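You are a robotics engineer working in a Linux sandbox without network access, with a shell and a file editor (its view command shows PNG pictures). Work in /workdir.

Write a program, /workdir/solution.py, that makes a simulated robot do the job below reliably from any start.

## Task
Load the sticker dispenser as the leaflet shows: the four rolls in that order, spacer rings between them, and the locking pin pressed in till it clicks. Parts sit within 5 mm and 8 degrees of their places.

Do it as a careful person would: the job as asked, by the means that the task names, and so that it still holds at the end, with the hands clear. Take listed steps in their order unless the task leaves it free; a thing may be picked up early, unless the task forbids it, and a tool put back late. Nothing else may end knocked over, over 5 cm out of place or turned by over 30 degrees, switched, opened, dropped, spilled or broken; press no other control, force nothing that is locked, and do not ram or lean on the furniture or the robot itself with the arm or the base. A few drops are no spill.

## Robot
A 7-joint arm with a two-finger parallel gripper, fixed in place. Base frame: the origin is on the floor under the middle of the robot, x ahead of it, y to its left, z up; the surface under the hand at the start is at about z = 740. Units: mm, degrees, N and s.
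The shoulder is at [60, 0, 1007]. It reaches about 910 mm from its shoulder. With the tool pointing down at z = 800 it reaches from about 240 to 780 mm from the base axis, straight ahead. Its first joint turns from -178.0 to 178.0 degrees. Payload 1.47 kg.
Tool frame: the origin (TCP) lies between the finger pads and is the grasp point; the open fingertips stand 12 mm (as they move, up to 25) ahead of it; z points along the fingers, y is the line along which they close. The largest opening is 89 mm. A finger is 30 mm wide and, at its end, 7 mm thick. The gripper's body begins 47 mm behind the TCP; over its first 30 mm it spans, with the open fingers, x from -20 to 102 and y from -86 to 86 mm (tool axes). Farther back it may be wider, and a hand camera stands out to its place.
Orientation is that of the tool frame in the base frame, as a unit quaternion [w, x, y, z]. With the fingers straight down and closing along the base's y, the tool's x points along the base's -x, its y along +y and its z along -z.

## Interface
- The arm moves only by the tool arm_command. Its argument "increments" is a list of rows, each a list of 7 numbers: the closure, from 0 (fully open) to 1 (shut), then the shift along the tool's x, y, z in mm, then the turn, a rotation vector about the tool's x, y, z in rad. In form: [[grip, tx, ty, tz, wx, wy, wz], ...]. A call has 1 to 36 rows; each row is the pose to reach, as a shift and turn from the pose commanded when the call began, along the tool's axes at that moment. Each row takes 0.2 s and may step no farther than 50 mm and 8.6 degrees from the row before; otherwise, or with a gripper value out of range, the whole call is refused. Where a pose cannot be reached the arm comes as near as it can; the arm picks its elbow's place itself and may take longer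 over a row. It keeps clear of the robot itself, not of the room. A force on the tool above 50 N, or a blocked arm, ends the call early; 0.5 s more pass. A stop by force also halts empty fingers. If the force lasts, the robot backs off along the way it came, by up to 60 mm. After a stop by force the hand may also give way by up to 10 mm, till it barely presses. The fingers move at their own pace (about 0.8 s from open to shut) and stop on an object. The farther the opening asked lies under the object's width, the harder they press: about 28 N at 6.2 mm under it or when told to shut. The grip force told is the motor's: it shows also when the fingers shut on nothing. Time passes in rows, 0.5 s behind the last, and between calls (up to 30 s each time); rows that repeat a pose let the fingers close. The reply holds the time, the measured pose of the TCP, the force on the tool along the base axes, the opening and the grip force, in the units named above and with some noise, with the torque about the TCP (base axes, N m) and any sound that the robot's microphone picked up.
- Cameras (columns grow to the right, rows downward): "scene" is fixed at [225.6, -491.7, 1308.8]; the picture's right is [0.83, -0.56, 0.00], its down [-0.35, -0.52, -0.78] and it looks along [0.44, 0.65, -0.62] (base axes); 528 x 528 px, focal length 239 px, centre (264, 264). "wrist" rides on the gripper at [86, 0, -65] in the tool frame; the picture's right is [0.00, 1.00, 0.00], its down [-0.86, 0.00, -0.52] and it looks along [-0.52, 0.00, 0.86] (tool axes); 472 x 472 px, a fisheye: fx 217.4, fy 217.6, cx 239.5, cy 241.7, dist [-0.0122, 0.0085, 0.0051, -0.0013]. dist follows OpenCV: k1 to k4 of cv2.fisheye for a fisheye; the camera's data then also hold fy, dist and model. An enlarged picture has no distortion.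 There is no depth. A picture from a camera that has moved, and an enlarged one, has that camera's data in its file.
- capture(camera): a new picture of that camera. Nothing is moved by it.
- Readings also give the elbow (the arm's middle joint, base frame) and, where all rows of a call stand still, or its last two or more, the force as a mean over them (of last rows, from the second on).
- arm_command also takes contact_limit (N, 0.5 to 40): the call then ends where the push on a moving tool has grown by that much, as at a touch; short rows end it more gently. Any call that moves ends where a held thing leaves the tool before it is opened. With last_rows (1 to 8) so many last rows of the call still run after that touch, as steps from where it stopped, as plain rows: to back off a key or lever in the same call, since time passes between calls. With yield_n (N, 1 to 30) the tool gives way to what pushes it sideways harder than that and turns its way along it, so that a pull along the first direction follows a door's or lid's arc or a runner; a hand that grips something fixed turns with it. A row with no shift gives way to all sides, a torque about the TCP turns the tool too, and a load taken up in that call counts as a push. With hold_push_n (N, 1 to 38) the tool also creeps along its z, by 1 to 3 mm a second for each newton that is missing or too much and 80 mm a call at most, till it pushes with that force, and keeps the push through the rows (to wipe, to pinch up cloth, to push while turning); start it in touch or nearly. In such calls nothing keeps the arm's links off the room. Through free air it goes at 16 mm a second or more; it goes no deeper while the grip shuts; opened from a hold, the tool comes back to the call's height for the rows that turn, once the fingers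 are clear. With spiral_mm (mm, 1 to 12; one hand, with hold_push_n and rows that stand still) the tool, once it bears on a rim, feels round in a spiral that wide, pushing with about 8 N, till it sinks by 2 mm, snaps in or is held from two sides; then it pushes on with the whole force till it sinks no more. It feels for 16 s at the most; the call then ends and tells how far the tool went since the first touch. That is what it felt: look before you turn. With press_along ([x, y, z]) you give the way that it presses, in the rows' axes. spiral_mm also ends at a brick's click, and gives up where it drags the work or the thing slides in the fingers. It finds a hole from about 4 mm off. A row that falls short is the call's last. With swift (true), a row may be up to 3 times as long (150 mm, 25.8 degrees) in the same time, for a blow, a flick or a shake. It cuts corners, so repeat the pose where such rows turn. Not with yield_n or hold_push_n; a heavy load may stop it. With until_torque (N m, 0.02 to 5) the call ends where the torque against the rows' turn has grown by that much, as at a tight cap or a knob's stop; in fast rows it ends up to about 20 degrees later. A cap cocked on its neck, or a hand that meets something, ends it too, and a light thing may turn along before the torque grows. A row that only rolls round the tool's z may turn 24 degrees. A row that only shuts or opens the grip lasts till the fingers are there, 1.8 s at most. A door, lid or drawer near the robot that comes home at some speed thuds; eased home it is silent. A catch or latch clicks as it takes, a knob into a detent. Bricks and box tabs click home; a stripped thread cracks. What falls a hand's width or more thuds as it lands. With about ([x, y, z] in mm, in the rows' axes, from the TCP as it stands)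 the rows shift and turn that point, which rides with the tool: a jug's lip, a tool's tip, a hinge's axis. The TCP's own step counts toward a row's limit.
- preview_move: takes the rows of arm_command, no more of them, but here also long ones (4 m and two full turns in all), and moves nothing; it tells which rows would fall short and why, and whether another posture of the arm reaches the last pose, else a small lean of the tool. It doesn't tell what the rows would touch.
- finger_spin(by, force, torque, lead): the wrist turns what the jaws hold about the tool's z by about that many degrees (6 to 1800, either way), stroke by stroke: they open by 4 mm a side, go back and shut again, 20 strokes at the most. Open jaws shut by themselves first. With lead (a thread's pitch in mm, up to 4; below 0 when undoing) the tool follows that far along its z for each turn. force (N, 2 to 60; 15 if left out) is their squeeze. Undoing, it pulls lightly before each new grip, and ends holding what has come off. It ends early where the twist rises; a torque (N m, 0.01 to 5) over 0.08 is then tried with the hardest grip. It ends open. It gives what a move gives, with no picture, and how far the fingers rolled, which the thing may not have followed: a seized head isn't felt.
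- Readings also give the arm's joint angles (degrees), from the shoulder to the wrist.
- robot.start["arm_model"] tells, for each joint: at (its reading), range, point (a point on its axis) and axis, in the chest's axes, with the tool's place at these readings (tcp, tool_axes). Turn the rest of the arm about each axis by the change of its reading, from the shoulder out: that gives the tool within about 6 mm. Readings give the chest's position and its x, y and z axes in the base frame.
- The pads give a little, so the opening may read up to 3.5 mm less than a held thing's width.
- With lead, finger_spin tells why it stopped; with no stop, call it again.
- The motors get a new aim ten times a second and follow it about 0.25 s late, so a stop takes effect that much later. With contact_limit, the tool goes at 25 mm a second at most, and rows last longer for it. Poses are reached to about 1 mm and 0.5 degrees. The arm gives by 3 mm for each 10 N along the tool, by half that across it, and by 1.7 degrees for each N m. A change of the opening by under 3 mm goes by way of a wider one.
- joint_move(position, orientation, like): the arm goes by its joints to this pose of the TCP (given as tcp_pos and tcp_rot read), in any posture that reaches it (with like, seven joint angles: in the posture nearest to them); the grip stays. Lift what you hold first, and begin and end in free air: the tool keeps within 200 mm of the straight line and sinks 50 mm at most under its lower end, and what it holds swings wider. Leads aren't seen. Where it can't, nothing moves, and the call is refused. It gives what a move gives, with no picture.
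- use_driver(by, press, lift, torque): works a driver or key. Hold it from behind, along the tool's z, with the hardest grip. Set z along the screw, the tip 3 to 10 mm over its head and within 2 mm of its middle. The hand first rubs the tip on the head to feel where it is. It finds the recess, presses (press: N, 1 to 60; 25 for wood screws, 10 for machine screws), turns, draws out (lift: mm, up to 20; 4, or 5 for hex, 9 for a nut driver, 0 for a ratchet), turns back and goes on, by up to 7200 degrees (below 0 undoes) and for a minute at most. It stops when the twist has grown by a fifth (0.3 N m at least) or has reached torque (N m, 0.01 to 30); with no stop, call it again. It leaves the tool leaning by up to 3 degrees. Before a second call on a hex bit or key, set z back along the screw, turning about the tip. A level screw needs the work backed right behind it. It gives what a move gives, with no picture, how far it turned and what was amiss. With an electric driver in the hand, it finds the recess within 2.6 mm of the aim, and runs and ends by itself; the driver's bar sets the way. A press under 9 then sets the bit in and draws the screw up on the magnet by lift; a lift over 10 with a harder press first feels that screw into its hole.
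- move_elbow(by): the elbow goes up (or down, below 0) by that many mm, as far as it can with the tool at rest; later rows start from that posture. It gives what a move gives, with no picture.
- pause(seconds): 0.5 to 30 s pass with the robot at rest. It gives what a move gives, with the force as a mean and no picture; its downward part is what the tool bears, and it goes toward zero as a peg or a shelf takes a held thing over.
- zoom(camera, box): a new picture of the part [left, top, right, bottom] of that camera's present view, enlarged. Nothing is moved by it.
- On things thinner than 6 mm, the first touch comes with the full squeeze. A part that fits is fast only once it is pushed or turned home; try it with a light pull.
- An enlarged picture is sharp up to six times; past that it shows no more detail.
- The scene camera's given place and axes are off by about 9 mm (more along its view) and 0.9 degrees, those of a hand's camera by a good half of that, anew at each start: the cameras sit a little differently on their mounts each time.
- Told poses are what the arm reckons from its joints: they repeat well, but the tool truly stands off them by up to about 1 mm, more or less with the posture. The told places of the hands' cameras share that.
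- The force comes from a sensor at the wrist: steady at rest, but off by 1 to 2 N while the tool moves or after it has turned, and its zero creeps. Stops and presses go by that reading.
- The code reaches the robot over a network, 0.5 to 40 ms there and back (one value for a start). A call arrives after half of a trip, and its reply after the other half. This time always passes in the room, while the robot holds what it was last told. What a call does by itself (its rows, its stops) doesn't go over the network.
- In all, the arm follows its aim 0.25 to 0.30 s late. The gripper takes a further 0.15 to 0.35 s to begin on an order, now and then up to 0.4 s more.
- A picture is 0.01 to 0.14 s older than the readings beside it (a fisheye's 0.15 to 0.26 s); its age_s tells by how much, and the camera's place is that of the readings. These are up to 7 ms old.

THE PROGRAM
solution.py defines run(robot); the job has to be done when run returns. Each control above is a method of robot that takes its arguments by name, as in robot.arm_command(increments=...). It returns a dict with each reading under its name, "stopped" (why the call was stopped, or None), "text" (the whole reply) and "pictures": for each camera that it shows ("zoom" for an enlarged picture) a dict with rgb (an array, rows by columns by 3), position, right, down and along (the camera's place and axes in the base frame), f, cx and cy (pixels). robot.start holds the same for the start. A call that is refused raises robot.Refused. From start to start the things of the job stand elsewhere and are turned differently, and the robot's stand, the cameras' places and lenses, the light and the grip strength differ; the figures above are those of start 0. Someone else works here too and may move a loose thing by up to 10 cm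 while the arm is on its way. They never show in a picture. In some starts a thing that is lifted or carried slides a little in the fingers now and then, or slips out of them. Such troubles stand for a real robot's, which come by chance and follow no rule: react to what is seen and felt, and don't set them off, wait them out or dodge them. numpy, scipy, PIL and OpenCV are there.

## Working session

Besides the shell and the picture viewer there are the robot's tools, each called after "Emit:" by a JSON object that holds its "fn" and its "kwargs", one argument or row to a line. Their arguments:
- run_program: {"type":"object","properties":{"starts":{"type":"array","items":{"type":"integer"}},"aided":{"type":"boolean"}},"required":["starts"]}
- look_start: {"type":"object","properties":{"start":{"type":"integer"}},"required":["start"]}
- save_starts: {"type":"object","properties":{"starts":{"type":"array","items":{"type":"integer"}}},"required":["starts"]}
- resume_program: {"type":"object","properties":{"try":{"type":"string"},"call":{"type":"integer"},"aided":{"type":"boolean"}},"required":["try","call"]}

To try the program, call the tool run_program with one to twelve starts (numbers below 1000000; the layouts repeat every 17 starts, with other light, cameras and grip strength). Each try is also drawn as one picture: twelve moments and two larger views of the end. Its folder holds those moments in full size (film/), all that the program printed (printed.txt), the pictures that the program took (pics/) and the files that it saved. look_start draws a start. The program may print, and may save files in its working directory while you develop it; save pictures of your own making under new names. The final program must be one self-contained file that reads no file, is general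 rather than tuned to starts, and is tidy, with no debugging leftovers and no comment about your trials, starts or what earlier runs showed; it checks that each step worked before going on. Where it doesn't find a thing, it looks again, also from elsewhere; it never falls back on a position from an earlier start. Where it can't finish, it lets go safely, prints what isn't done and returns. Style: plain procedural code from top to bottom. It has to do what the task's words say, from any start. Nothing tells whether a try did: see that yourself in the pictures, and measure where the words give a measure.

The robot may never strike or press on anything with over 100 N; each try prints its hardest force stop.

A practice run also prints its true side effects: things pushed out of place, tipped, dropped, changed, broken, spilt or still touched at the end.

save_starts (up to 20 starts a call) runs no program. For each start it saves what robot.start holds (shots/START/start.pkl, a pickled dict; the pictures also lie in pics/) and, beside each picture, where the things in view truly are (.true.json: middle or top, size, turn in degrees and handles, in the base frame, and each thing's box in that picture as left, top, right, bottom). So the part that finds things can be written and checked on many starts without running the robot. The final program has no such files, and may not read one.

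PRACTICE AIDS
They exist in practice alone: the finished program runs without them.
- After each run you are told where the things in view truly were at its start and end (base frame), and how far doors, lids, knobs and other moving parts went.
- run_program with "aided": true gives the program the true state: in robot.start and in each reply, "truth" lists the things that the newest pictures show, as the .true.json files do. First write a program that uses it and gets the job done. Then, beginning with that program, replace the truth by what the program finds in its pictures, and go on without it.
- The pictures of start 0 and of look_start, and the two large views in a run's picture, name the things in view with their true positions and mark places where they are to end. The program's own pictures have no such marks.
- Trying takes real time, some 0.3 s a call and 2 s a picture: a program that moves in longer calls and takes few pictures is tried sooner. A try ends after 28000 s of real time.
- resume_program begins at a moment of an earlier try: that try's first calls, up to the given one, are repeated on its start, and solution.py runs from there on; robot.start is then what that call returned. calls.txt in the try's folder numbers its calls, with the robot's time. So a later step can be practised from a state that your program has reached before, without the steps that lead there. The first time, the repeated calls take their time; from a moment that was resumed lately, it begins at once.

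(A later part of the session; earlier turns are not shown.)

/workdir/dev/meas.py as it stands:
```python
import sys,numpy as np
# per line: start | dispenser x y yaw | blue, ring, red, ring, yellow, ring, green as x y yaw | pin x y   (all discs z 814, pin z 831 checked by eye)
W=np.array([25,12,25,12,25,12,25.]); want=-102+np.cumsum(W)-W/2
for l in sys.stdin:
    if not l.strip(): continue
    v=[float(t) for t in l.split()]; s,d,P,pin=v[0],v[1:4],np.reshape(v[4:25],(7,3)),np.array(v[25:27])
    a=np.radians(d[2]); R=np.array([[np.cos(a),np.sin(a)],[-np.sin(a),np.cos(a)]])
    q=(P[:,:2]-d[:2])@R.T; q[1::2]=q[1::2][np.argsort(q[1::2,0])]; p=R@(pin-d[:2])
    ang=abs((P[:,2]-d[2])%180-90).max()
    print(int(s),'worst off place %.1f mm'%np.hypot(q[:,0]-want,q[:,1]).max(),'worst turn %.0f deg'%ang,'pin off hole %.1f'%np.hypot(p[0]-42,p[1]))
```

View /tmp/m.png

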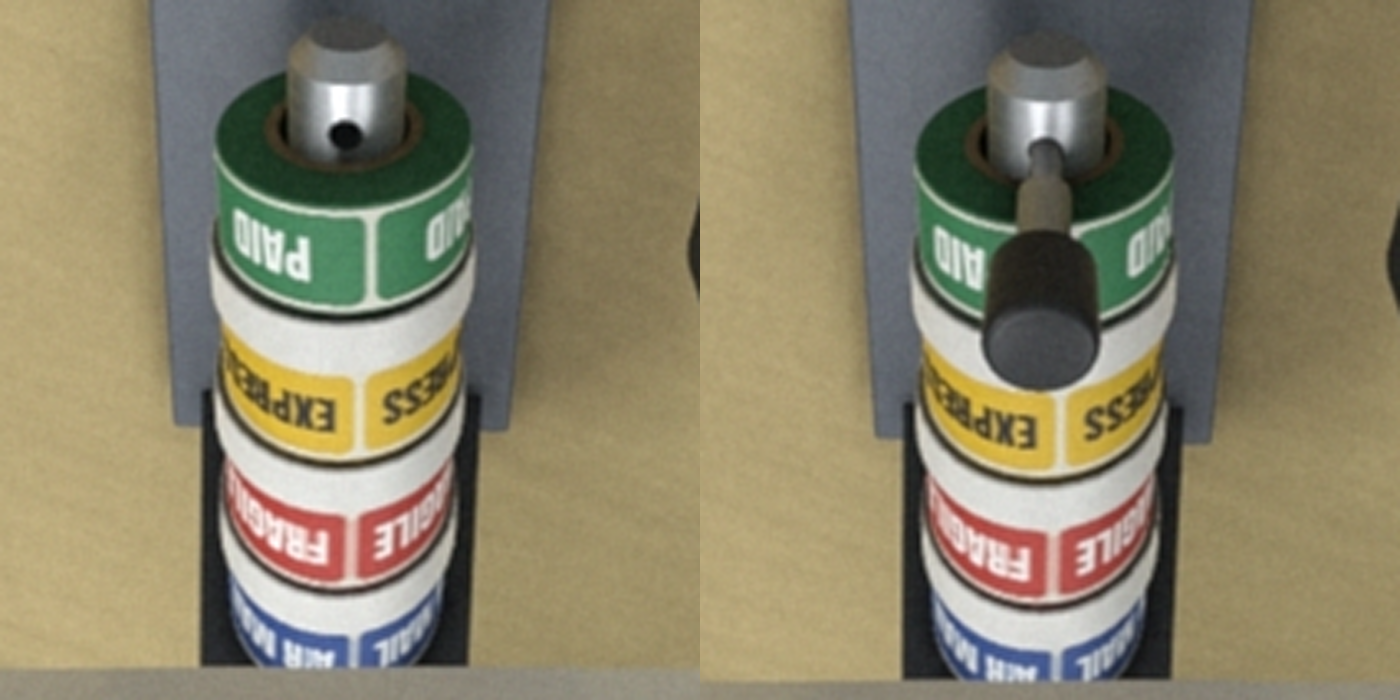

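View /workdir/runs/040_start179/film.png

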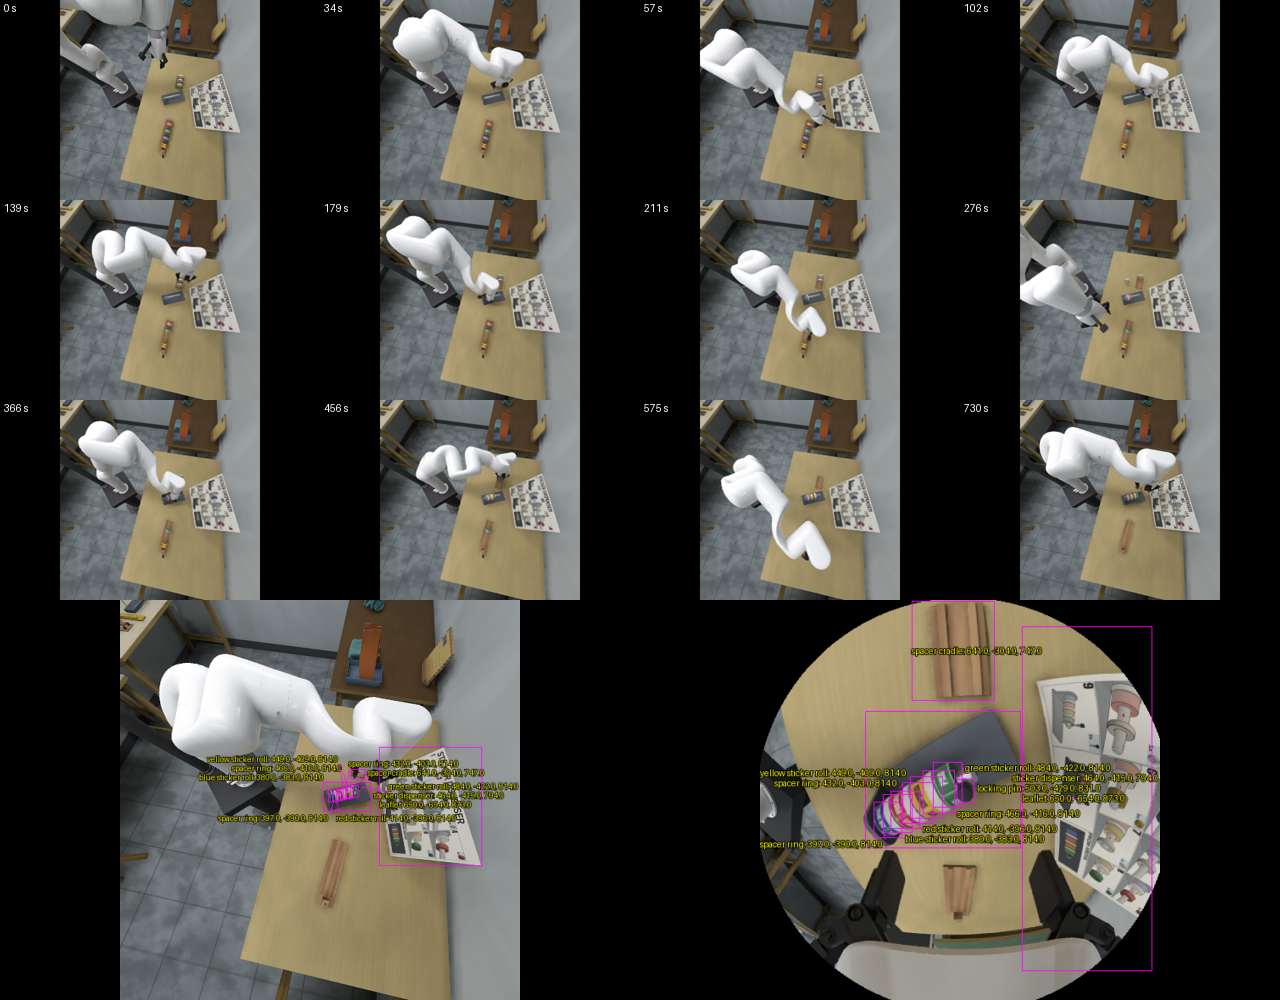

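View /workdir/runs/040_start172/film.png

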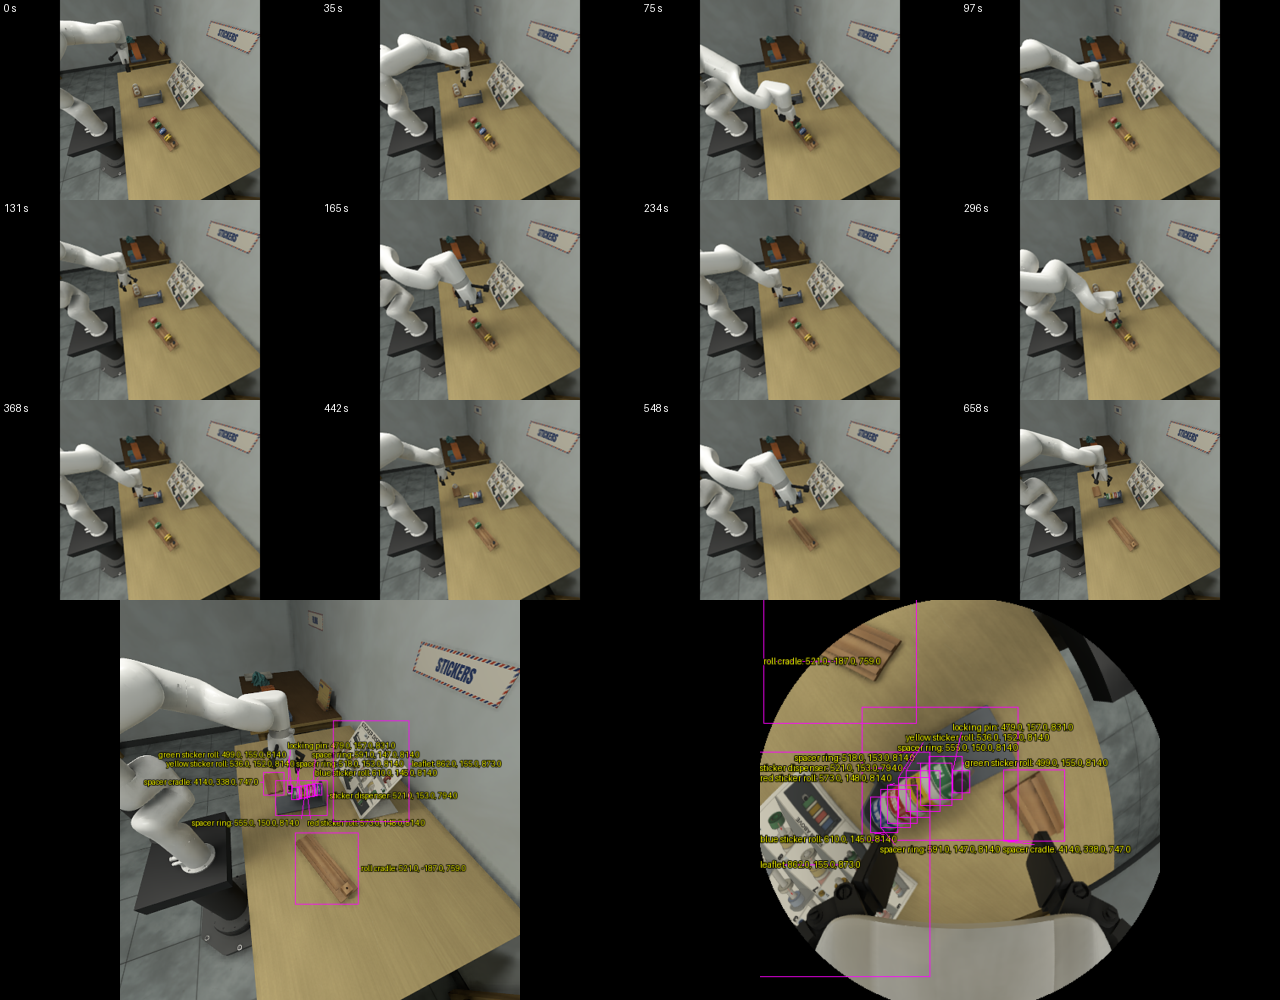

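Emit:
{"fn": "run_program", "kwargs": {
  "starts": [180,181,182,183,184,185,186,187,188,189,190,191]
}}

```text
start 180: the program ran to its end; ended at 633 s after 298 calls; force stops 0; side effects: none; picture: runs/041_start180/film.png
truly, at the start (base frame, mm): sticker dispenser middle [407.0, -355.0, 794.0], turned -108.0 degrees; blue sticker roll middle [219.0, -606.0, 775.0], turned 123.0 degrees; spacer ring middle [682.0, -218.0, 777.0], turned -13.0 degrees; red sticker roll middle [319.0, -540.0, 775.0], turned 123.0 degrees; spacer ring middle [670.0, -271.0, 777.0], turned -13.0 degrees; yellow sticker roll middle [168.0, -639.0, 775.0], turned 123.0 degrees; spacer ring middle [657.0, -325.0, 777.0], turned -13.0 degrees; green sticker roll middle [269.0, -573.0, 775.0], turned 123.0 degrees; locking pin middle [149.0, -672.0, 758.0], turned -167.0 degrees; spacer cradle middle [670.0, -271.0, 747.0], turned -103.0 degrees
truly, at the end (base frame, mm): sticker dispenser middle [407.0, -355.0, 794.0], turned -108.0 degrees; blue sticker roll middle [434.0, -270.0, 814.0], turned -18.0 degrees; spacer ring middle [405.0, -358.0, 814.0], turned -18.0 degrees; red sticker roll middle [423.0, -305.0, 814.0], turned -18.0 degrees; spacer ring middle [417.0, -323.0, 814.0], turned -18.0 degrees; yellow sticker roll middle [411.0, -340.0, 814.0], turned -18.0 degrees; spacer ring middle [429.0, -287.0, 814.0], turned -18.0 degrees; green sticker roll middle [400.0, -375.0, 814.0], turned -18.0 degrees; locking pin middle [394.0, -395.0, 831.0], turned 167.0 degrees; leaflet middle [529.0, -666.0, 873.0], turned -142.0 degrees; roll cradle middle [226.0, -601.0, 759.0], turned -147.0 degrees; spacer cradle middle [669.0, -271.0, 747.0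], turned -102.0 degrees
Done: blue, ring 1, red, ring 2, yellow, ring 3, green and the pin are in place.

start 181: the program ran to its end; ended at 617 s after 315 calls; force stops 0; side effects: none; picture: runs/041_start181/film.png
truly, at the start (base frame, mm): sticker dispenser middle [532.0, 9.0, 794.0], turned 34.0 degrees; blue sticker roll middle [510.0, -318.0, 775.0], turned -159.0 degrees; spacer ring middle [409.0, 283.0, 777.0], turned 36.0 degrees; red sticker roll middle [466.0, -207.0, 775.0], turned -159.0 degrees; spacer ring middle [442.0, 239.0, 777.0], turned 36.0 degrees; yellow sticker roll middle [532.0, -374.0, 775.0], turned -159.0 degrees; spacer ring middle [474.0, 195.0, 777.0], turned 36.0 degrees; green sticker roll middle [488.0, -263.0, 775.0], turned -159.0 degrees; locking pin middle [579.0, -428.0, 754.0], turned 35.0 degrees; roll cradle middle [506.0, -309.0, 759.0], turned -69.0 degrees
truly, at the end (base frame, mm): sticker dispenser middle [532.0, 9.0, 794.0], turned 34.0 degrees; blue sticker roll middle [458.0, -41.0, 814.0], turned 124.0 degrees; spacer ring middle [535.0, 11.0, 814.0], turned -56.0 degrees; red sticker roll middle [489.0, -20.0, 814.0], turned 124.0 degrees; spacer ring middle [504.0, -10.0, 814.0], turned 124.0 degrees; yellow sticker roll middle [520.0, 1.0, 814.0], turned 124.0 degrees; spacer ring middle [474.0, -30.0, 814.0], turned 124.0 degrees; green sticker roll middle [551.0, 22.0, 814.0], turned -56.0 degrees; locking pin middle [567.0, 33.0, 831.0], turned -16.0 degrees; leaflet middle [829.0, -73.0, 873.0], turned -83.0 degrees; spacer cradle middle [441.0, 239.0, 747.0], turned -54.0 degrees; roll cradle middle [505.0, -310.0, 759.0], turned -69.0 degrees
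Done: blue, ring 1, red, ring 2, yellow, ring 3, green and the pin are in place.

start 182: the program ran to its end; ended at 625 s after 315 calls; force stops 0; side effects: none; picture: runs/041_start182/film.png
truly, at the start (base frame, mm): sticker dispenser middle [580.0, -381.0, 794.0], turned -8.0 degrees; blue sticker roll middle [340.0, -625.0, 775.0], turned 116.0 degrees; spacer ring middle [705.0, -71.0, 777.0], turned -9.0 degrees; red sticker roll middle [448.0, -573.0, 775.0], turned 116.0 degrees; spacer ring middle [697.0, -126.0, 777.0], turned -9.0 degrees; yellow sticker roll middle [286.0, -651.0, 775.0], turned 116.0 degrees; spacer ring middle [688.0, -180.0, 777.0], turned -9.0 degrees; green sticker roll middle [394.0, -599.0, 775.0], turned 116.0 degrees; locking pin middle [224.0, -705.0, 771.0], turned 14.0 degrees; roll cradle middle [349.0, -620.0, 759.0], turned -154.0 degrees
truly, at the end (base frame, mm): sticker dispenser middle [580.0, -381.0, 794.0], turned -8.0 degrees; blue sticker roll middle [492.0, -369.0, 814.0], turned -98.0 degrees; spacer ring middle [583.0, -382.0, 814.0], turned -98.0 degrees; red sticker roll middle [528.0, -374.0, 814.0], turned -98.0 degrees; spacer ring middle [547.0, -376.0, 814.0], turned -98.0 degrees; yellow sticker roll middle [565.0, -379.0, 814.0], turned -98.0 degrees; spacer ring middle [510.0, -371.0, 814.0], turned -98.0 degrees; green sticker roll middle [602.0, -384.0, 814.0], turned -98.0 degrees; locking pin middle [621.0, -387.0, 831.0], turned 107.0 degrees; leaflet middle [727.0, -623.0, 873.0], turned -127.0 degrees; spacer cradle middle [697.0, -126.0, 747.0], turned -99.0 degrees; roll cradle middle [349.0, -621.0, 759.0], turned -154.0 degrees
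Trying again: the part 'green' is not lined up with the rod
Trying again: the part 'green' is not lined up with the rod
Done: blue, ring 1, red, ring 2, yellow, ring 3, green and the pin are in place.

start 183: the program ran to its end; ended at 547 s after 283 calls; force stops 0; side effects: none; picture: runs/041_start183/film.png
truly, at the start (base frame, mm): sticker dispenser middle [623.0, 78.0, 794.0], turned -146.0 degrees; blue sticker roll middle [641.0, -231.0, 775.0], turned -164.0 degrees; spacer ring middle [512.0, 409.0, 777.0], turned -15.0 degrees; red sticker roll middle [607.0, -116.0, 775.0], turned -164.0 degrees; spacer ring middle [498.0, 356.0, 777.0], turned -15.0 degrees; yellow sticker roll middle [658.0, -289.0, 775.0], turned -164.0 degrees; spacer ring middle [484.0, 303.0, 777.0], turned -15.0 degrees; green sticker roll middle [624.0, -173.0, 775.0], turned -164.0 degrees; locking pin middle [674.0, -343.0, 782.0], turned -74.0 degrees; spacer cradle middle [498.0, 356.0, 747.0], turned -105.0 degrees
truly, at the end (base frame, mm): sticker dispenser middle [623.0, 78.0, 794.0], turned -146.0 degrees; blue sticker roll middle [697.0, 128.0, 814.0], turned 124.0 degrees; spacer ring middle [621.0, 76.0, 814.0], turned 124.0 degrees; red sticker roll middle [666.0, 108.0, 814.0], turned -56.0 degrees; spacer ring middle [651.0, 97.0, 814.0], turned 124.0 degrees; yellow sticker roll middle [636.0, 87.0, 814.0], turned 124.0 degrees; spacer ring middle [682.0, 118.0, 814.0], turned 124.0 degrees; green sticker roll middle [605.0, 66.0, 814.0], turned -56.0 degrees; locking pin middle [588.0, 55.0, 831.0], turned 165.0 degrees; leaflet middle [901.0, 127.0, 873.0], turned -89.0 degrees; roll cradle middle [638.0, -222.0, 759.0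], turned -74.0 degrees; spacer cradle middle [497.0, 356.0, 747.0], turned -105.0 degrees
Done: blue, ring 1, red, ring 2, yellow, ring 3, green and the pin are in place.

start 184: the program ran to its end; ended at 622 s after 313 calls; force stops 0; side effects: none; picture: runs/041_start184/film.png
truly, at the start (base frame, mm): sticker dispenser middle [441.0, -497.0, 794.0], turned -79.0 degrees; blue sticker roll middle [152.0, -672.0, 775.0], turned 144.0 degrees; spacer ring middle [688.0, -321.0, 777.0], turned -62.0 degrees; red sticker roll middle [223.0, -576.0, 775.0], turned 144.0 degrees; spacer ring middle [640.0, -347.0, 777.0], turned -62.0 degrees; yellow sticker roll middle [117.0, -721.0, 775.0], turned 144.0 degrees; spacer ring middle [591.0, -373.0, 777.0], turned -62.0 degrees; green sticker roll middle [188.0, -624.0, 775.0], turned 144.0 degrees; locking pin middle [105.0, -768.0, 782.0], turned -108.0 degrees; spacer cradle middle [640.0, -347.0, 747.0], turned -152.0 degrees
truly, at the end (base frame, mm): sticker dispenser middle [441.0, -497.0, 794.0], turned -79.0 degrees; blue sticker roll middle [424.0, -409.0, 814.0], turned 11.0 degrees; spacer ring middle [441.0, -500.0, 814.0], turned 11.0 degrees; red sticker roll middle [431.0, -446.0, 814.0], turned 11.0 degrees; spacer ring middle [434.0, -464.0, 814.0], turned 11.0 degrees; yellow sticker roll middle [438.0, -482.0, 814.0], turned 11.0 degrees; spacer ring middle [427.0, -428.0, 814.0], turned 11.0 degrees; green sticker roll middle [445.0, -519.0, 814.0], turned 11.0 degrees; locking pin middle [448.0, -539.0, 831.0], turned -50.0 degrees; leaflet middle [600.0, -725.0, 873.0], turned -126.0 degrees; spacer cradle middle [639.0, -346.0, 747.0], turned -152.0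 degrees; roll cradle middle [158.0, -664.0, 759.0], turned -127.0 degrees
Done: blue, ring 1, red, ring 2, yellow, ring 3, green and the pin are in place.

start 185: the program ran to its end; ended at 737 s after 369 calls; force stops 0; side effects: none; picture: runs/041_start185/film.png
truly, at the start (base frame, mm): sticker dispenser middle [628.0, 51.0, 794.0], turned 18.0 degrees; blue sticker roll middle [609.0, -221.0, 775.0], turned -174.0 degrees; spacer ring middle [612.0, 413.0, 777.0], turned -34.0 degrees; red sticker roll middle [597.0, -101.0, 775.0], turned -174.0 degrees; spacer ring middle [581.0, 368.0, 777.0], turned -34.0 degrees; yellow sticker roll middle [615.0, -280.0, 775.0], turned -174.0 degrees; spacer ring middle [550.0, 322.0, 777.0], turned -34.0 degrees; green sticker roll middle [603.0, -161.0, 775.0], turned -174.0 degrees; locking pin middle [603.0, -362.0, 752.0], turned -145.0 degrees; spacer cradle middle [581.0, 368.0, 747.0], turned -124.0 degrees
truly, at the end (base frame, mm): sticker dispenser middle [628.0, 51.0, 794.0], turned 18.0 degrees; blue sticker roll middle [543.0, 23.0, 814.0], turned 108.0 degrees; spacer ring middle [631.0, 52.0, 814.0], turned 108.0 degrees; red sticker roll middle [578.0, 34.0, 814.0], turned 108.0 degrees; spacer ring middle [596.0, 40.0, 814.0], turned 108.0 degrees; yellow sticker roll middle [613.0, 46.0, 814.0], turned 109.0 degrees; spacer ring middle [561.0, 28.0, 814.0], turned 108.0 degrees; green sticker roll middle [649.0, 58.0, 814.0], turned -71.0 degrees; locking pin middle [668.0, 64.0, 831.0], turned -9.0 degrees; leaflet middle [931.0, 138.0, 873.0], turned -101.0 degrees; roll cradle middle [607.0, -211.0, 759.0], turned -84.0 degrees; spacer cradle middle [580.0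, 368.0, 747.0], turned -124.0 degrees
Trying again: the part 'ring 3' has slipped out of the fingers
Trying again: the part 'green' has slipped out of the fingers
Done: blue, ring 1, red, ring 2, yellow, ring 3, green and the pin are in place.

start 186: the program ran to its end; ended at 546 s after 272 calls; force stops 0; side effects: none; picture: runs/041_start186/film.png
truly, at the start (base frame, mm): sticker dispenser middle [568.0, -407.0, 794.0], turned -174.0 degrees; blue sticker roll middle [253.0, -546.0, 775.0], turned 146.0 degrees; spacer ring middle [721.0, -134.0, 777.0], turned -62.0 degrees; red sticker roll middle [320.0, -446.0, 775.0], turned 146.0 degrees; spacer ring middle [672.0, -160.0, 777.0], turned -62.0 degrees; yellow sticker roll middle [219.0, -595.0, 775.0], turned 146.0 degrees; spacer ring middle [624.0, -186.0, 777.0], turned -62.0 degrees; green sticker roll middle [286.0, -496.0, 775.0], turned 146.0 degrees; locking pin middle [187.0, -642.0, 782.0], turned -124.0 degrees
truly, at the end (base frame, mm): sticker dispenser middle [568.0, -407.0, 794.0], turned -174.0 degrees; blue sticker roll middle [657.0, -399.0, 814.0], turned -84.0 degrees; spacer ring middle [565.0, -408.0, 814.0], turned 96.0 degrees; red sticker roll middle [620.0, -402.0, 814.0], turned -85.0 degrees; spacer ring middle [602.0, -404.0, 814.0], turned -84.0 degrees; yellow sticker roll middle [584.0, -406.0, 814.0], turned -84.0 degrees; spacer ring middle [639.0, -400.0, 814.0], turned -84.0 degrees; green sticker roll middle [547.0, -409.0, 814.0], turned -84.0 degrees; locking pin middle [526.0, -411.0, 831.0], turned 152.0 degrees; leaflet middle [801.0, -544.0, 873.0], turned -128.0 degrees; spacer cradle middle [672.0, -159.0, 747.0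], turned -152.0 degrees; roll cradle middle [259.0, -538.0, 759.0], turned -124.0 degrees
Done: blue, ring 1, red, ring 2, yellow, ring 3, green and the pin are in place.

start 187: the program ran to its end; ended at 719 s after 373 calls; force stops 0; side effects: none; picture: runs/041_start187/film.png
truly, at the start (base frame, mm): sticker dispenser middle [555.0, 69.0, 794.0], turned -112.0 degrees; blue sticker roll middle [442.0, -248.0, 775.0], turned -180.0 degrees; spacer ring middle [559.0, 404.0, 777.0], turned 27.0 degrees; red sticker roll middle [441.0, -128.0, 775.0], turned -180.0 degrees; spacer ring middle [584.0, 355.0, 777.0], turned 27.0 degrees; yellow sticker roll middle [443.0, -308.0, 775.0], turned -180.0 degrees; spacer ring middle [609.0, 306.0, 777.0], turned 27.0 degrees; green sticker roll middle [442.0, -188.0, 775.0], turned -180.0 degrees; locking pin middle [443.0, -365.0, 782.0], turned -90.0 degrees
truly, at the end (base frame, mm): sticker dispenser middle [555.0, 69.0, 794.0], turned -112.0 degrees; blue sticker roll middle [589.0, 152.0, 814.0], turned -22.0 degrees; spacer ring middle [554.0, 66.0, 814.0], turned -22.0 degrees; red sticker roll middle [575.0, 118.0, 814.0], turned -22.0 degrees; spacer ring middle [568.0, 101.0, 814.0], turned -22.0 degrees; yellow sticker roll middle [561.0, 84.0, 814.0], turned 158.0 degrees; spacer ring middle [582.0, 135.0, 814.0], turned -22.0 degrees; green sticker roll middle [547.0, 49.0, 814.0], turned -22.0 degrees; locking pin middle [540.0, 30.0, 831.0], turned -158.0 degrees; leaflet middle [843.0, 135.0, 873.0], turned -82.0 degrees; roll cradle middle [443.0, -238.0, 759.0], turned -90.0 degrees; spacer cradle middle [584.0, 355.0, 747.0], turned -63.0 degrees
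Trying again: the part 'green' has slipped out of the fingers
Done: blue, ring 1, red, ring 2, yellow, ring 3, green and the pin are in place.

start 188: the program ran to its end; ended at 593 s after 292 calls; force stops 0; side effects: none; picture: runs/041_start188/film.png
truly, at the start (base frame, mm): sticker dispenser middle [502.0, -436.0, 794.0], turned -146.0 degrees; blue sticker roll middle [153.0, -535.0, 775.0], turned 144.0 degrees; spacer ring middle [522.0, -185.0, 777.0], turned -59.0 degrees; red sticker roll middle [224.0, -438.0, 775.0], turned 144.0 degrees; spacer ring middle [475.0, -213.0, 777.0], turned -59.0 degrees; yellow sticker roll middle [118.0, -583.0, 775.0], turned 144.0 degrees; spacer ring middle [427.0, -241.0, 777.0], turned -59.0 degrees; green sticker roll middle [189.0, -486.0, 775.0], turned 144.0 degrees; locking pin middle [80.0, -602.0, 758.0], turned -77.0 degrees; spacer cradle middle [475.0, -213.0, 747.0], turned -149.0 degrees
truly, at the end (base frame, mm): sticker dispenser middle [502.0, -436.0, 794.0], turned -145.0 degrees; blue sticker roll middle [576.0, -386.0, 814.0], turned 125.0 degrees; spacer ring middle [499.0, -438.0, 814.0], turned -54.0 degrees; red sticker roll middle [545.0, -407.0, 814.0], turned 125.0 degrees; spacer ring middle [530.0, -417.0, 814.0], turned -56.0 degrees; yellow sticker roll middle [514.0, -428.0, 814.0], turned 127.0 degrees; spacer ring middle [560.0, -396.0, 814.0], turned 125.0 degrees; green sticker roll middle [484.0, -449.0, 814.0], turned 129.0 degrees; locking pin middle [467.0, -460.0, 831.0], turned 135.0 degrees; leaflet middle [696.0, -599.0, 873.0], turned -152.0 degrees; spacer cradle middle [475.0, -214.0, 747.0], turned -149.0 degrees; roll cradle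 middle [159.0, -527.0, 759.0], turned -126.0 degrees
Done: blue, ring 1, red, ring 2, yellow, ring 3, green and the pin are in place.

start 189: the program ran to its end; ended at 632 s after 319 calls; force stops 0; side effects: none; picture: runs/041_start189/film.png
truly, at the start (base frame, mm): sticker dispenser middle [521.0, 153.0, 794.0], turned 175.0 degrees; blue sticker roll middle [525.0, -197.0, 775.0], turned -162.0 degrees; spacer ring middle [416.0, 393.0, 777.0], turned 1.0 degrees; red sticker roll middle [487.0, -83.0, 775.0], turned -162.0 degrees; spacer ring middle [417.0, 338.0, 777.0], turned 1.0 degrees; yellow sticker roll middle [543.0, -254.0, 775.0], turned -162.0 degrees; spacer ring middle [418.0, 283.0, 777.0], turned 1.0 degrees; green sticker roll middle [506.0, -140.0, 775.0], turned -162.0 degrees; locking pin middle [561.0, -308.0, 782.0], turned -72.0 degrees; spacer cradle middle [417.0, 338.0, 747.0], turned -89.0 degrees
truly, at the end (base frame, mm): sticker dispenser middle [521.0, 153.0, 794.0], turned 175.0 degrees; blue sticker roll middle [610.0, 145.0, 814.0], turned 85.0 degrees; spacer ring middle [555.0, 150.0, 814.0], turned -95.0 degrees; red sticker roll middle [573.0, 148.0, 814.0], turned 85.0 degrees; spacer ring middle [518.0, 153.0, 814.0], turned -95.0 degrees; yellow sticker roll middle [537.0, 151.0, 814.0], turned 85.0 degrees; spacer ring middle [592.0, 147.0, 814.0], turned -95.0 degrees; green sticker roll middle [499.0, 155.0, 814.0], turned 91.0 degrees; locking pin middle [480.0, 157.0, 831.0], turned -166.0 degrees; spacer cradle middle [418.0, 338.0, 747.0], turned -89.0 degrees; leaflet middle [862.0, 155.0, 873.0], turned -94.0 degrees; roll cradle middle [523.0, -187.0, 759.0],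 turned -72.0 degrees
Done: blue, ring 1, red, ring 2, yellow, ring 3, green and the pin are in place.

start 190: the program ran to its end; ended at 552 s after 282 calls; force stops 0; side effects: none; picture: runs/041_start190/film.png
truly, at the start (base frame, mm): sticker dispenser middle [566.0, -8.0, 794.0], turned -23.0 degrees; blue sticker roll middle [574.0, -297.0, 775.0], turned 177.0 degrees; spacer ring middle [687.0, 342.0, 777.0], turned -40.0 degrees; red sticker roll middle [581.0, -177.0, 775.0], turned 177.0 degrees; spacer ring middle [652.0, 300.0, 777.0], turned -40.0 degrees; yellow sticker roll middle [571.0, -357.0, 775.0], turned 177.0 degrees; spacer ring middle [617.0, 258.0, 777.0], turned -40.0 degrees; green sticker roll middle [578.0, -237.0, 775.0], turned 177.0 degrees; locking pin middle [551.0, -438.0, 771.0], turned -35.0 degrees; roll cradle middle [574.0, -287.0, 759.0], turned -93.0 degrees
truly, at the end (base frame, mm): sticker dispenser middle [566.0, -8.0, 794.0], turned -23.0 degrees; blue sticker roll middle [484.0, 26.0, 814.0], turned -113.0 degrees; spacer ring middle [569.0, -9.0, 814.0], turned -112.0 degrees; red sticker roll middle [518.0, 12.0, 814.0], turned 67.0 degrees; spacer ring middle [535.0, 5.0, 814.0], turned 67.0 degrees; yellow sticker roll middle [552.0, -3.0, 814.0], turned 67.0 degrees; spacer ring middle [501.0, 19.0, 814.0], turned 67.0 degrees; green sticker roll middle [586.0, -17.0, 814.0], turned 67.0 degrees; locking pin middle [605.0, -24.0, 831.0], turned 56.0 degrees; leaflet middle [852.0, 86.0, 873.0], turned -89.0 degrees; roll cradle middle [575.0, -287.0, 759.0], turned -93.0 degrees; spacer cradle middle [652.0, 301.0, 747.0], turned -130.0 degrees
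Done: blue, ring 1, red, ring 2, yellow, ring 3, green and the pin are in place.

start 191: the program ran to its end; ended at 565 s after 291 calls; force stops 0; side effects: none; picture: runs/041_start191/film.png
truly, at the start (base frame, mm): sticker dispenser middle [563.0, 183.0, 794.0], turned 164.0 degrees; blue sticker roll middle [632.0, -198.0, 775.0], turned -173.0 degrees; spacer ring middle [571.0, 451.0, 777.0], turned -3.0 degrees; red sticker roll middle [617.0, -79.0, 775.0], turned -173.0 degrees; spacer ring middle [568.0, 396.0, 777.0], turned -3.0 degrees; yellow sticker roll middle [640.0, -258.0, 775.0], turned -173.0 degrees; spacer ring middle [565.0, 341.0, 777.0], turned -3.0 degrees; green sticker roll middle [625.0, -139.0, 775.0], turned -173.0 degrees; locking pin middle [646.0, -315.0, 782.0], turned -83.0 degrees
truly, at the end (base frame, mm): sticker dispenser middle [563.0, 183.0, 794.0], turned 164.0 degrees; blue sticker roll middle [649.0, 159.0, 814.0], turned 74.0 degrees; spacer ring middle [560.0, 184.0, 814.0], turned 74.0 degrees; red sticker roll middle [614.0, 169.0, 814.0], turned -106.0 degrees; spacer ring middle [596.0, 174.0, 814.0], turned -106.0 degrees; yellow sticker roll middle [578.0, 179.0, 814.0], turned 74.0 degrees; spacer ring middle [632.0, 164.0, 814.0], turned 74.0 degrees; green sticker roll middle [542.0, 189.0, 814.0], turned 74.0 degrees; locking pin middle [523.0, 195.0, 831.0], turned 111.0 degrees; spacer cradle middle [568.0, 396.0, 747.0], turned -93.0 degrees; leaflet middle [862.0, 118.0, 873.0], turned -79.0 degrees
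Done: blue, ring 1, red, ring 2, yellow, ring 3, green and the pin are in place.
```

```bash
cd /workdir && cmp solution.py dev/solution_040.py && cmp solution.py runs/041_start191/solution.py && echo same && python dev/meas.py <<'E'
180 407 -355 -108 434 -270 -18 405 -358 -18 423 -305 -18 417 -323 -18 411 -340 -18 429 -287 -18 400 -375 -18 394 -395
181 532 9 34 458 -41 124 535 11 -56 489 -20 124 504 -10 124 520 1 124 474 -30 124 551 22 -56 567 33
182 580 -381 -8 492 -369 -98 583 -382 -98 528 -374 -98 547 -376 -98 565 -379 -98 510 -371 -98 602 -384 -98 621 -387
183 623 78 -146 697 128 124 621 76 124 666 108 -56 651 97 124 636 87 124 682 118 124 605 66 -56 588 55
184 441 -497 -79 424 -409 11 441 -500 11 431 -446 11 434 -464 11 438 -482 11 427 -428 11 445 -519 11 448 -539
185 628 51 18 543 23 108 631 52 108 578 34 108 596 40 108 613 46 109 561 28 108 649 58 -71 668 64
186 568 -407 -174 657 -399 -84 565 -408 96 620 -402 -85 602 -404 -84 584 -406 -84 639 -400 -84 547 -409 -84 526 -411
187 555 69 -112 589 152 -22 554 66 -22 575 118 -22 568 101 -22 561 84 158 582 135 -22 547 49 -22 540 30
188 502 -436 -145 576 -386 125 499 -438 -54 545 -407 125 530 -417 -56 514 -428 127 560 -396 125 484 -449 129 467 -460
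189 521 153 175 610 145 85 555 150 -95 573 148 85 518 153 -95 537 151 85 592 147 -95 499 155 91 480 157
190 566 -8 -23 484 26 -113 569 -9 -112 518 12 67 535 5 67 552 -3 67 501 19 67 586 -17 67 605 -24
191 563 183 164 649 159 74 560 184 74 614 169 -106 596 174 -106 578 179 74 632 164 74 542 189 74 523 195
E
python - <<'E'
import cv2,glob,numpy as np
ims=[]
for d in sorted(glob.glob('/workdir/runs/04[01]_start*')):
    im=cv2.imread(sorted(glob.glob(d+'/pics/*_zoom.png'))[-1])
    ims.append(cv2.putText(cv2.resize(im,(300,300),interpolation=cv2.INTER_AREA),d[-3:],(5,22),0,0.7,(0,255,255),2))
cv2.imwrite('/tmp/m.png',np.vstack([np.hstack(ims[i:i+6]) for i in range(0,24,6)]))
E
grep -il -E "click|snap" runs/04[01]_start*/calls.txt runs/04[01]_start*/printed.txt | wc -l
```

```text
same
180 worst off place 1.1 mm worst turn 0 deg pin off hole 0.1
181 worst off place 1.5 mm worst turn 0 deg pin off hole 0.5
182 worst off place 0.8 mm worst turn 0 deg pin off hole 0.6
183 worst off place 0.8 mm worst turn 0 deg pin off hole 0.5
184 worst off place 0.9 mm worst turn 0 deg pin off hole 1.3
185 worst off place 1.2 mm worst turn 1 deg pin off hole 0.1
186 worst off place 1.4 mm worst turn 1 deg pin off hole 0.5
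187 worst off place 0.7 mm worst turn 0 deg pin off hole 0.7
188 worst off place 1.5 mm worst turn 4 deg pin off hole 0.6
189 worst off place 0.9 mm worst turn 6 deg pin off hole 0.9
190 worst off place 1.1 mm worst turn 1 deg pin off hole 0.5
191 worst off place 0.9 mm worst turn 0 deg pin off hole 0.6
0
```

View /tmp/m.png

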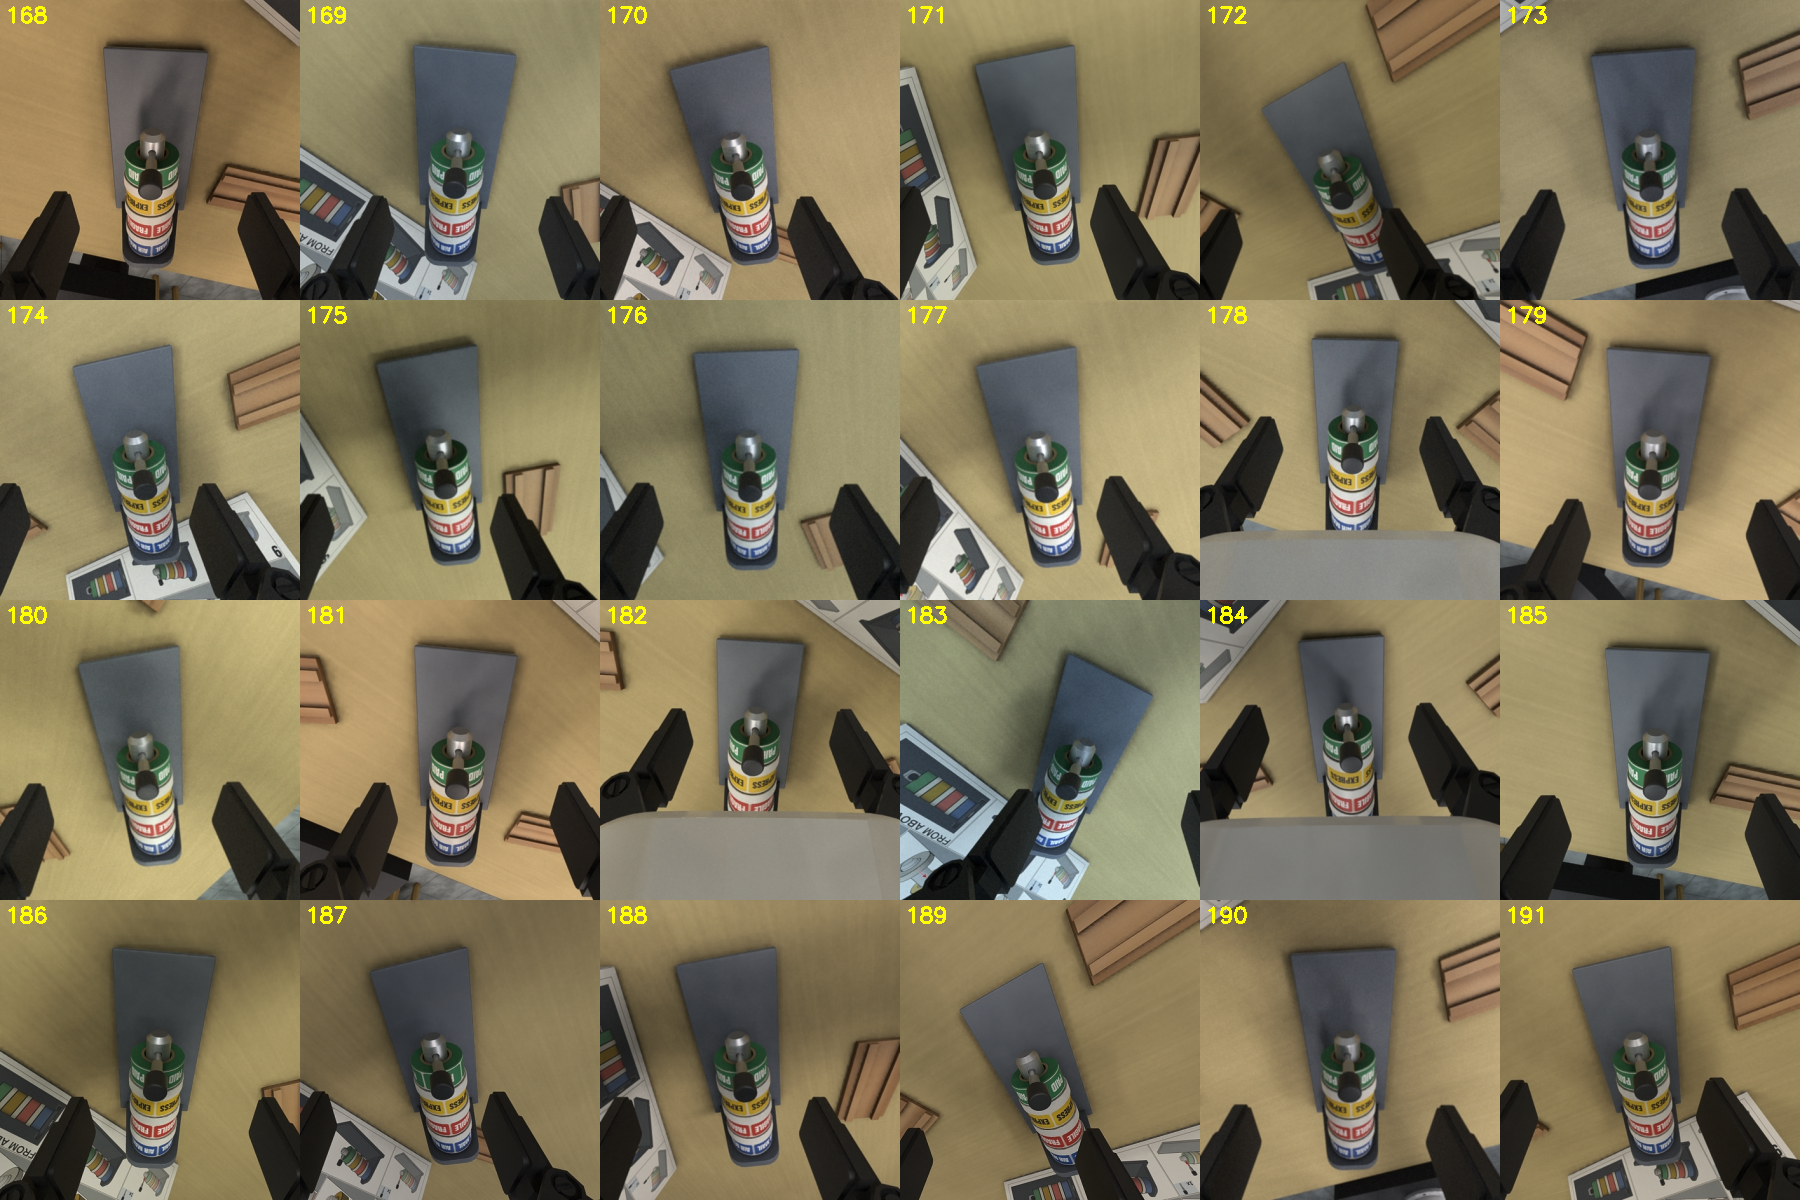

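View /workdir/runs/041_start182/film.png

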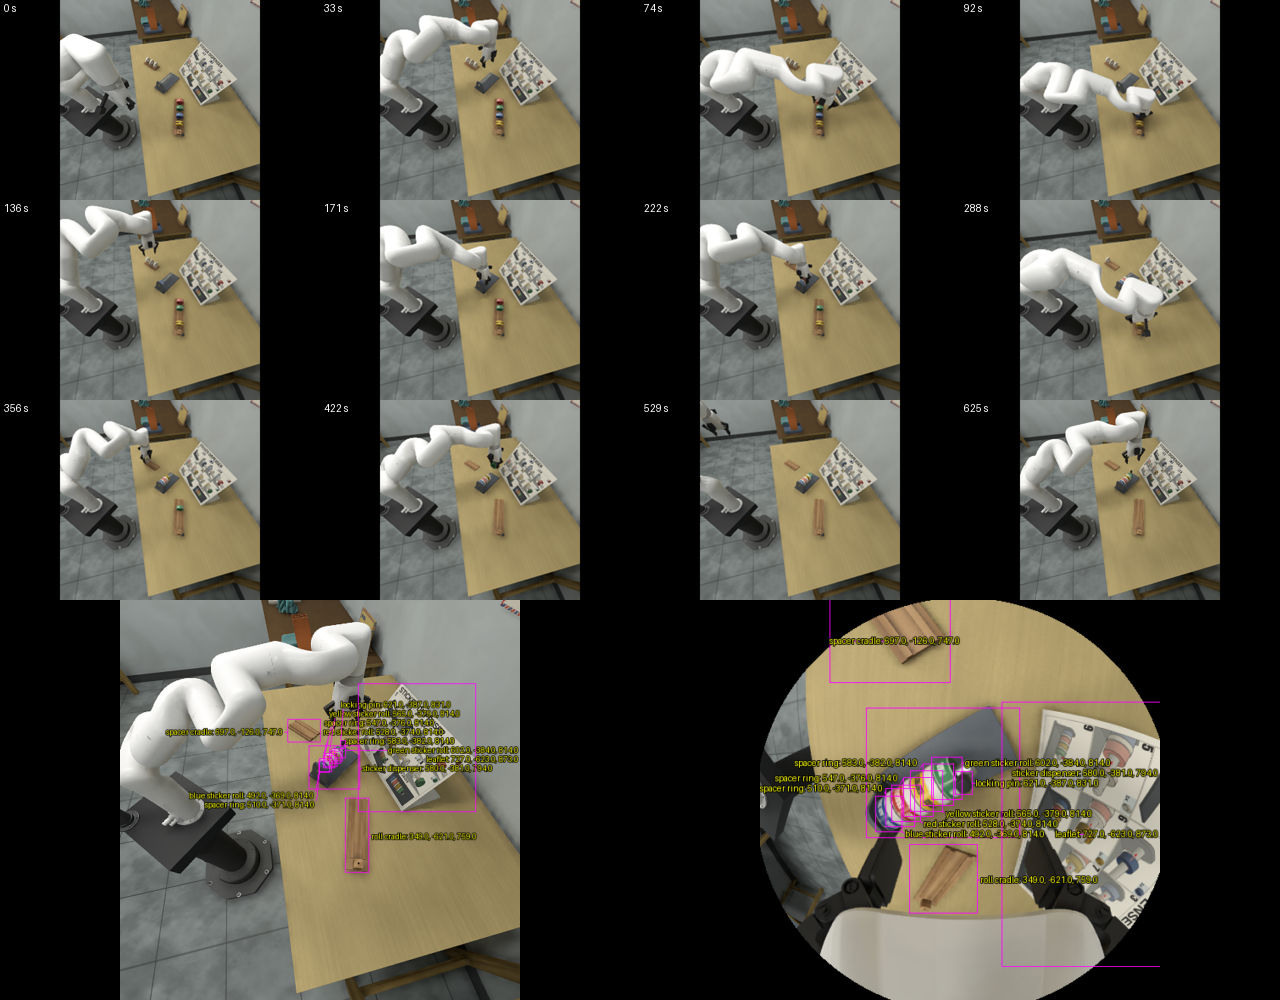

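```bash
cd /workdir && grep -n -E "zoom|capture" runs/041_start182/calls.txt | awk '$2>385 && $2<520' ; ls runs/041_start182/pics | grep png | awk -F_ '$1>225 && $1<305' | tr '\n' ' '; python - <<'E'
import cv2,glob,numpy as np
fs=[f for f in sorted(glob.glob('/workdir/runs/041_start182/pics/*_zoom.png'))]
fs=fs[-31:-11]
ims=[cv2.putText(cv2.resize(cv2.imread(f),(360,360),interpolation=cv2.INTER_AREA),f[-12:-9],(5,22),0,0.7,(0,255,255),2) for f in fs]
cv2.imwrite('/tmp/m.png',np.vstack([np.hstack(ims[i:i+5]) for i in range(0,20,5)]))
E
```

```text
195:195 385.1 s zoom
197:197 388.7 s zoom
199:199 393.9 s zoom
203:203 402.7 s zoom
209:209 415.4 s zoom
210:210 415.5 s zoom
213:213 419.6 s zoom
214:214 419.8 s zoom
217:217 423.4 s zoom
218:218 423.5 s zoom
221:221 427.4 s zoom
222:222 427.6 s zoom
232:232 449.2 s zoom
234:234 451.1 s zoom
236:236 453.9 s zoom
238:238 458.3 s zoom
240:240 462.0 s zoom
242:242 467.3 s zoom
246:246 476.6 s zoom
252:252 491.8 s zoom
253:253 491.9 s zoom
256:256 495.7 s zoom
257:257 495.8 s zoom
264:264 509.5 s zoom
266:266 515.0 s capture
268:268 518.0 s capture
227_zoom.png 229_zoom.png 231_zoom.png 236_zoom.png 242_zoom.png 243_zoom.png 246_zoom.png 247_zoom.png 251_zoom.png 252_zoom.png 255_zoom.png 256_zoom.png 267_zoom.png 269_zoom.png 271_zoom.png 273_zoom.png 275_zoom.png 277_zoom.png 282_zoom.png 288_zoom.png 289_zoom.png 292_zoom.png 293_zoom.png 301_zoom.png 303_wrist.png 
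```

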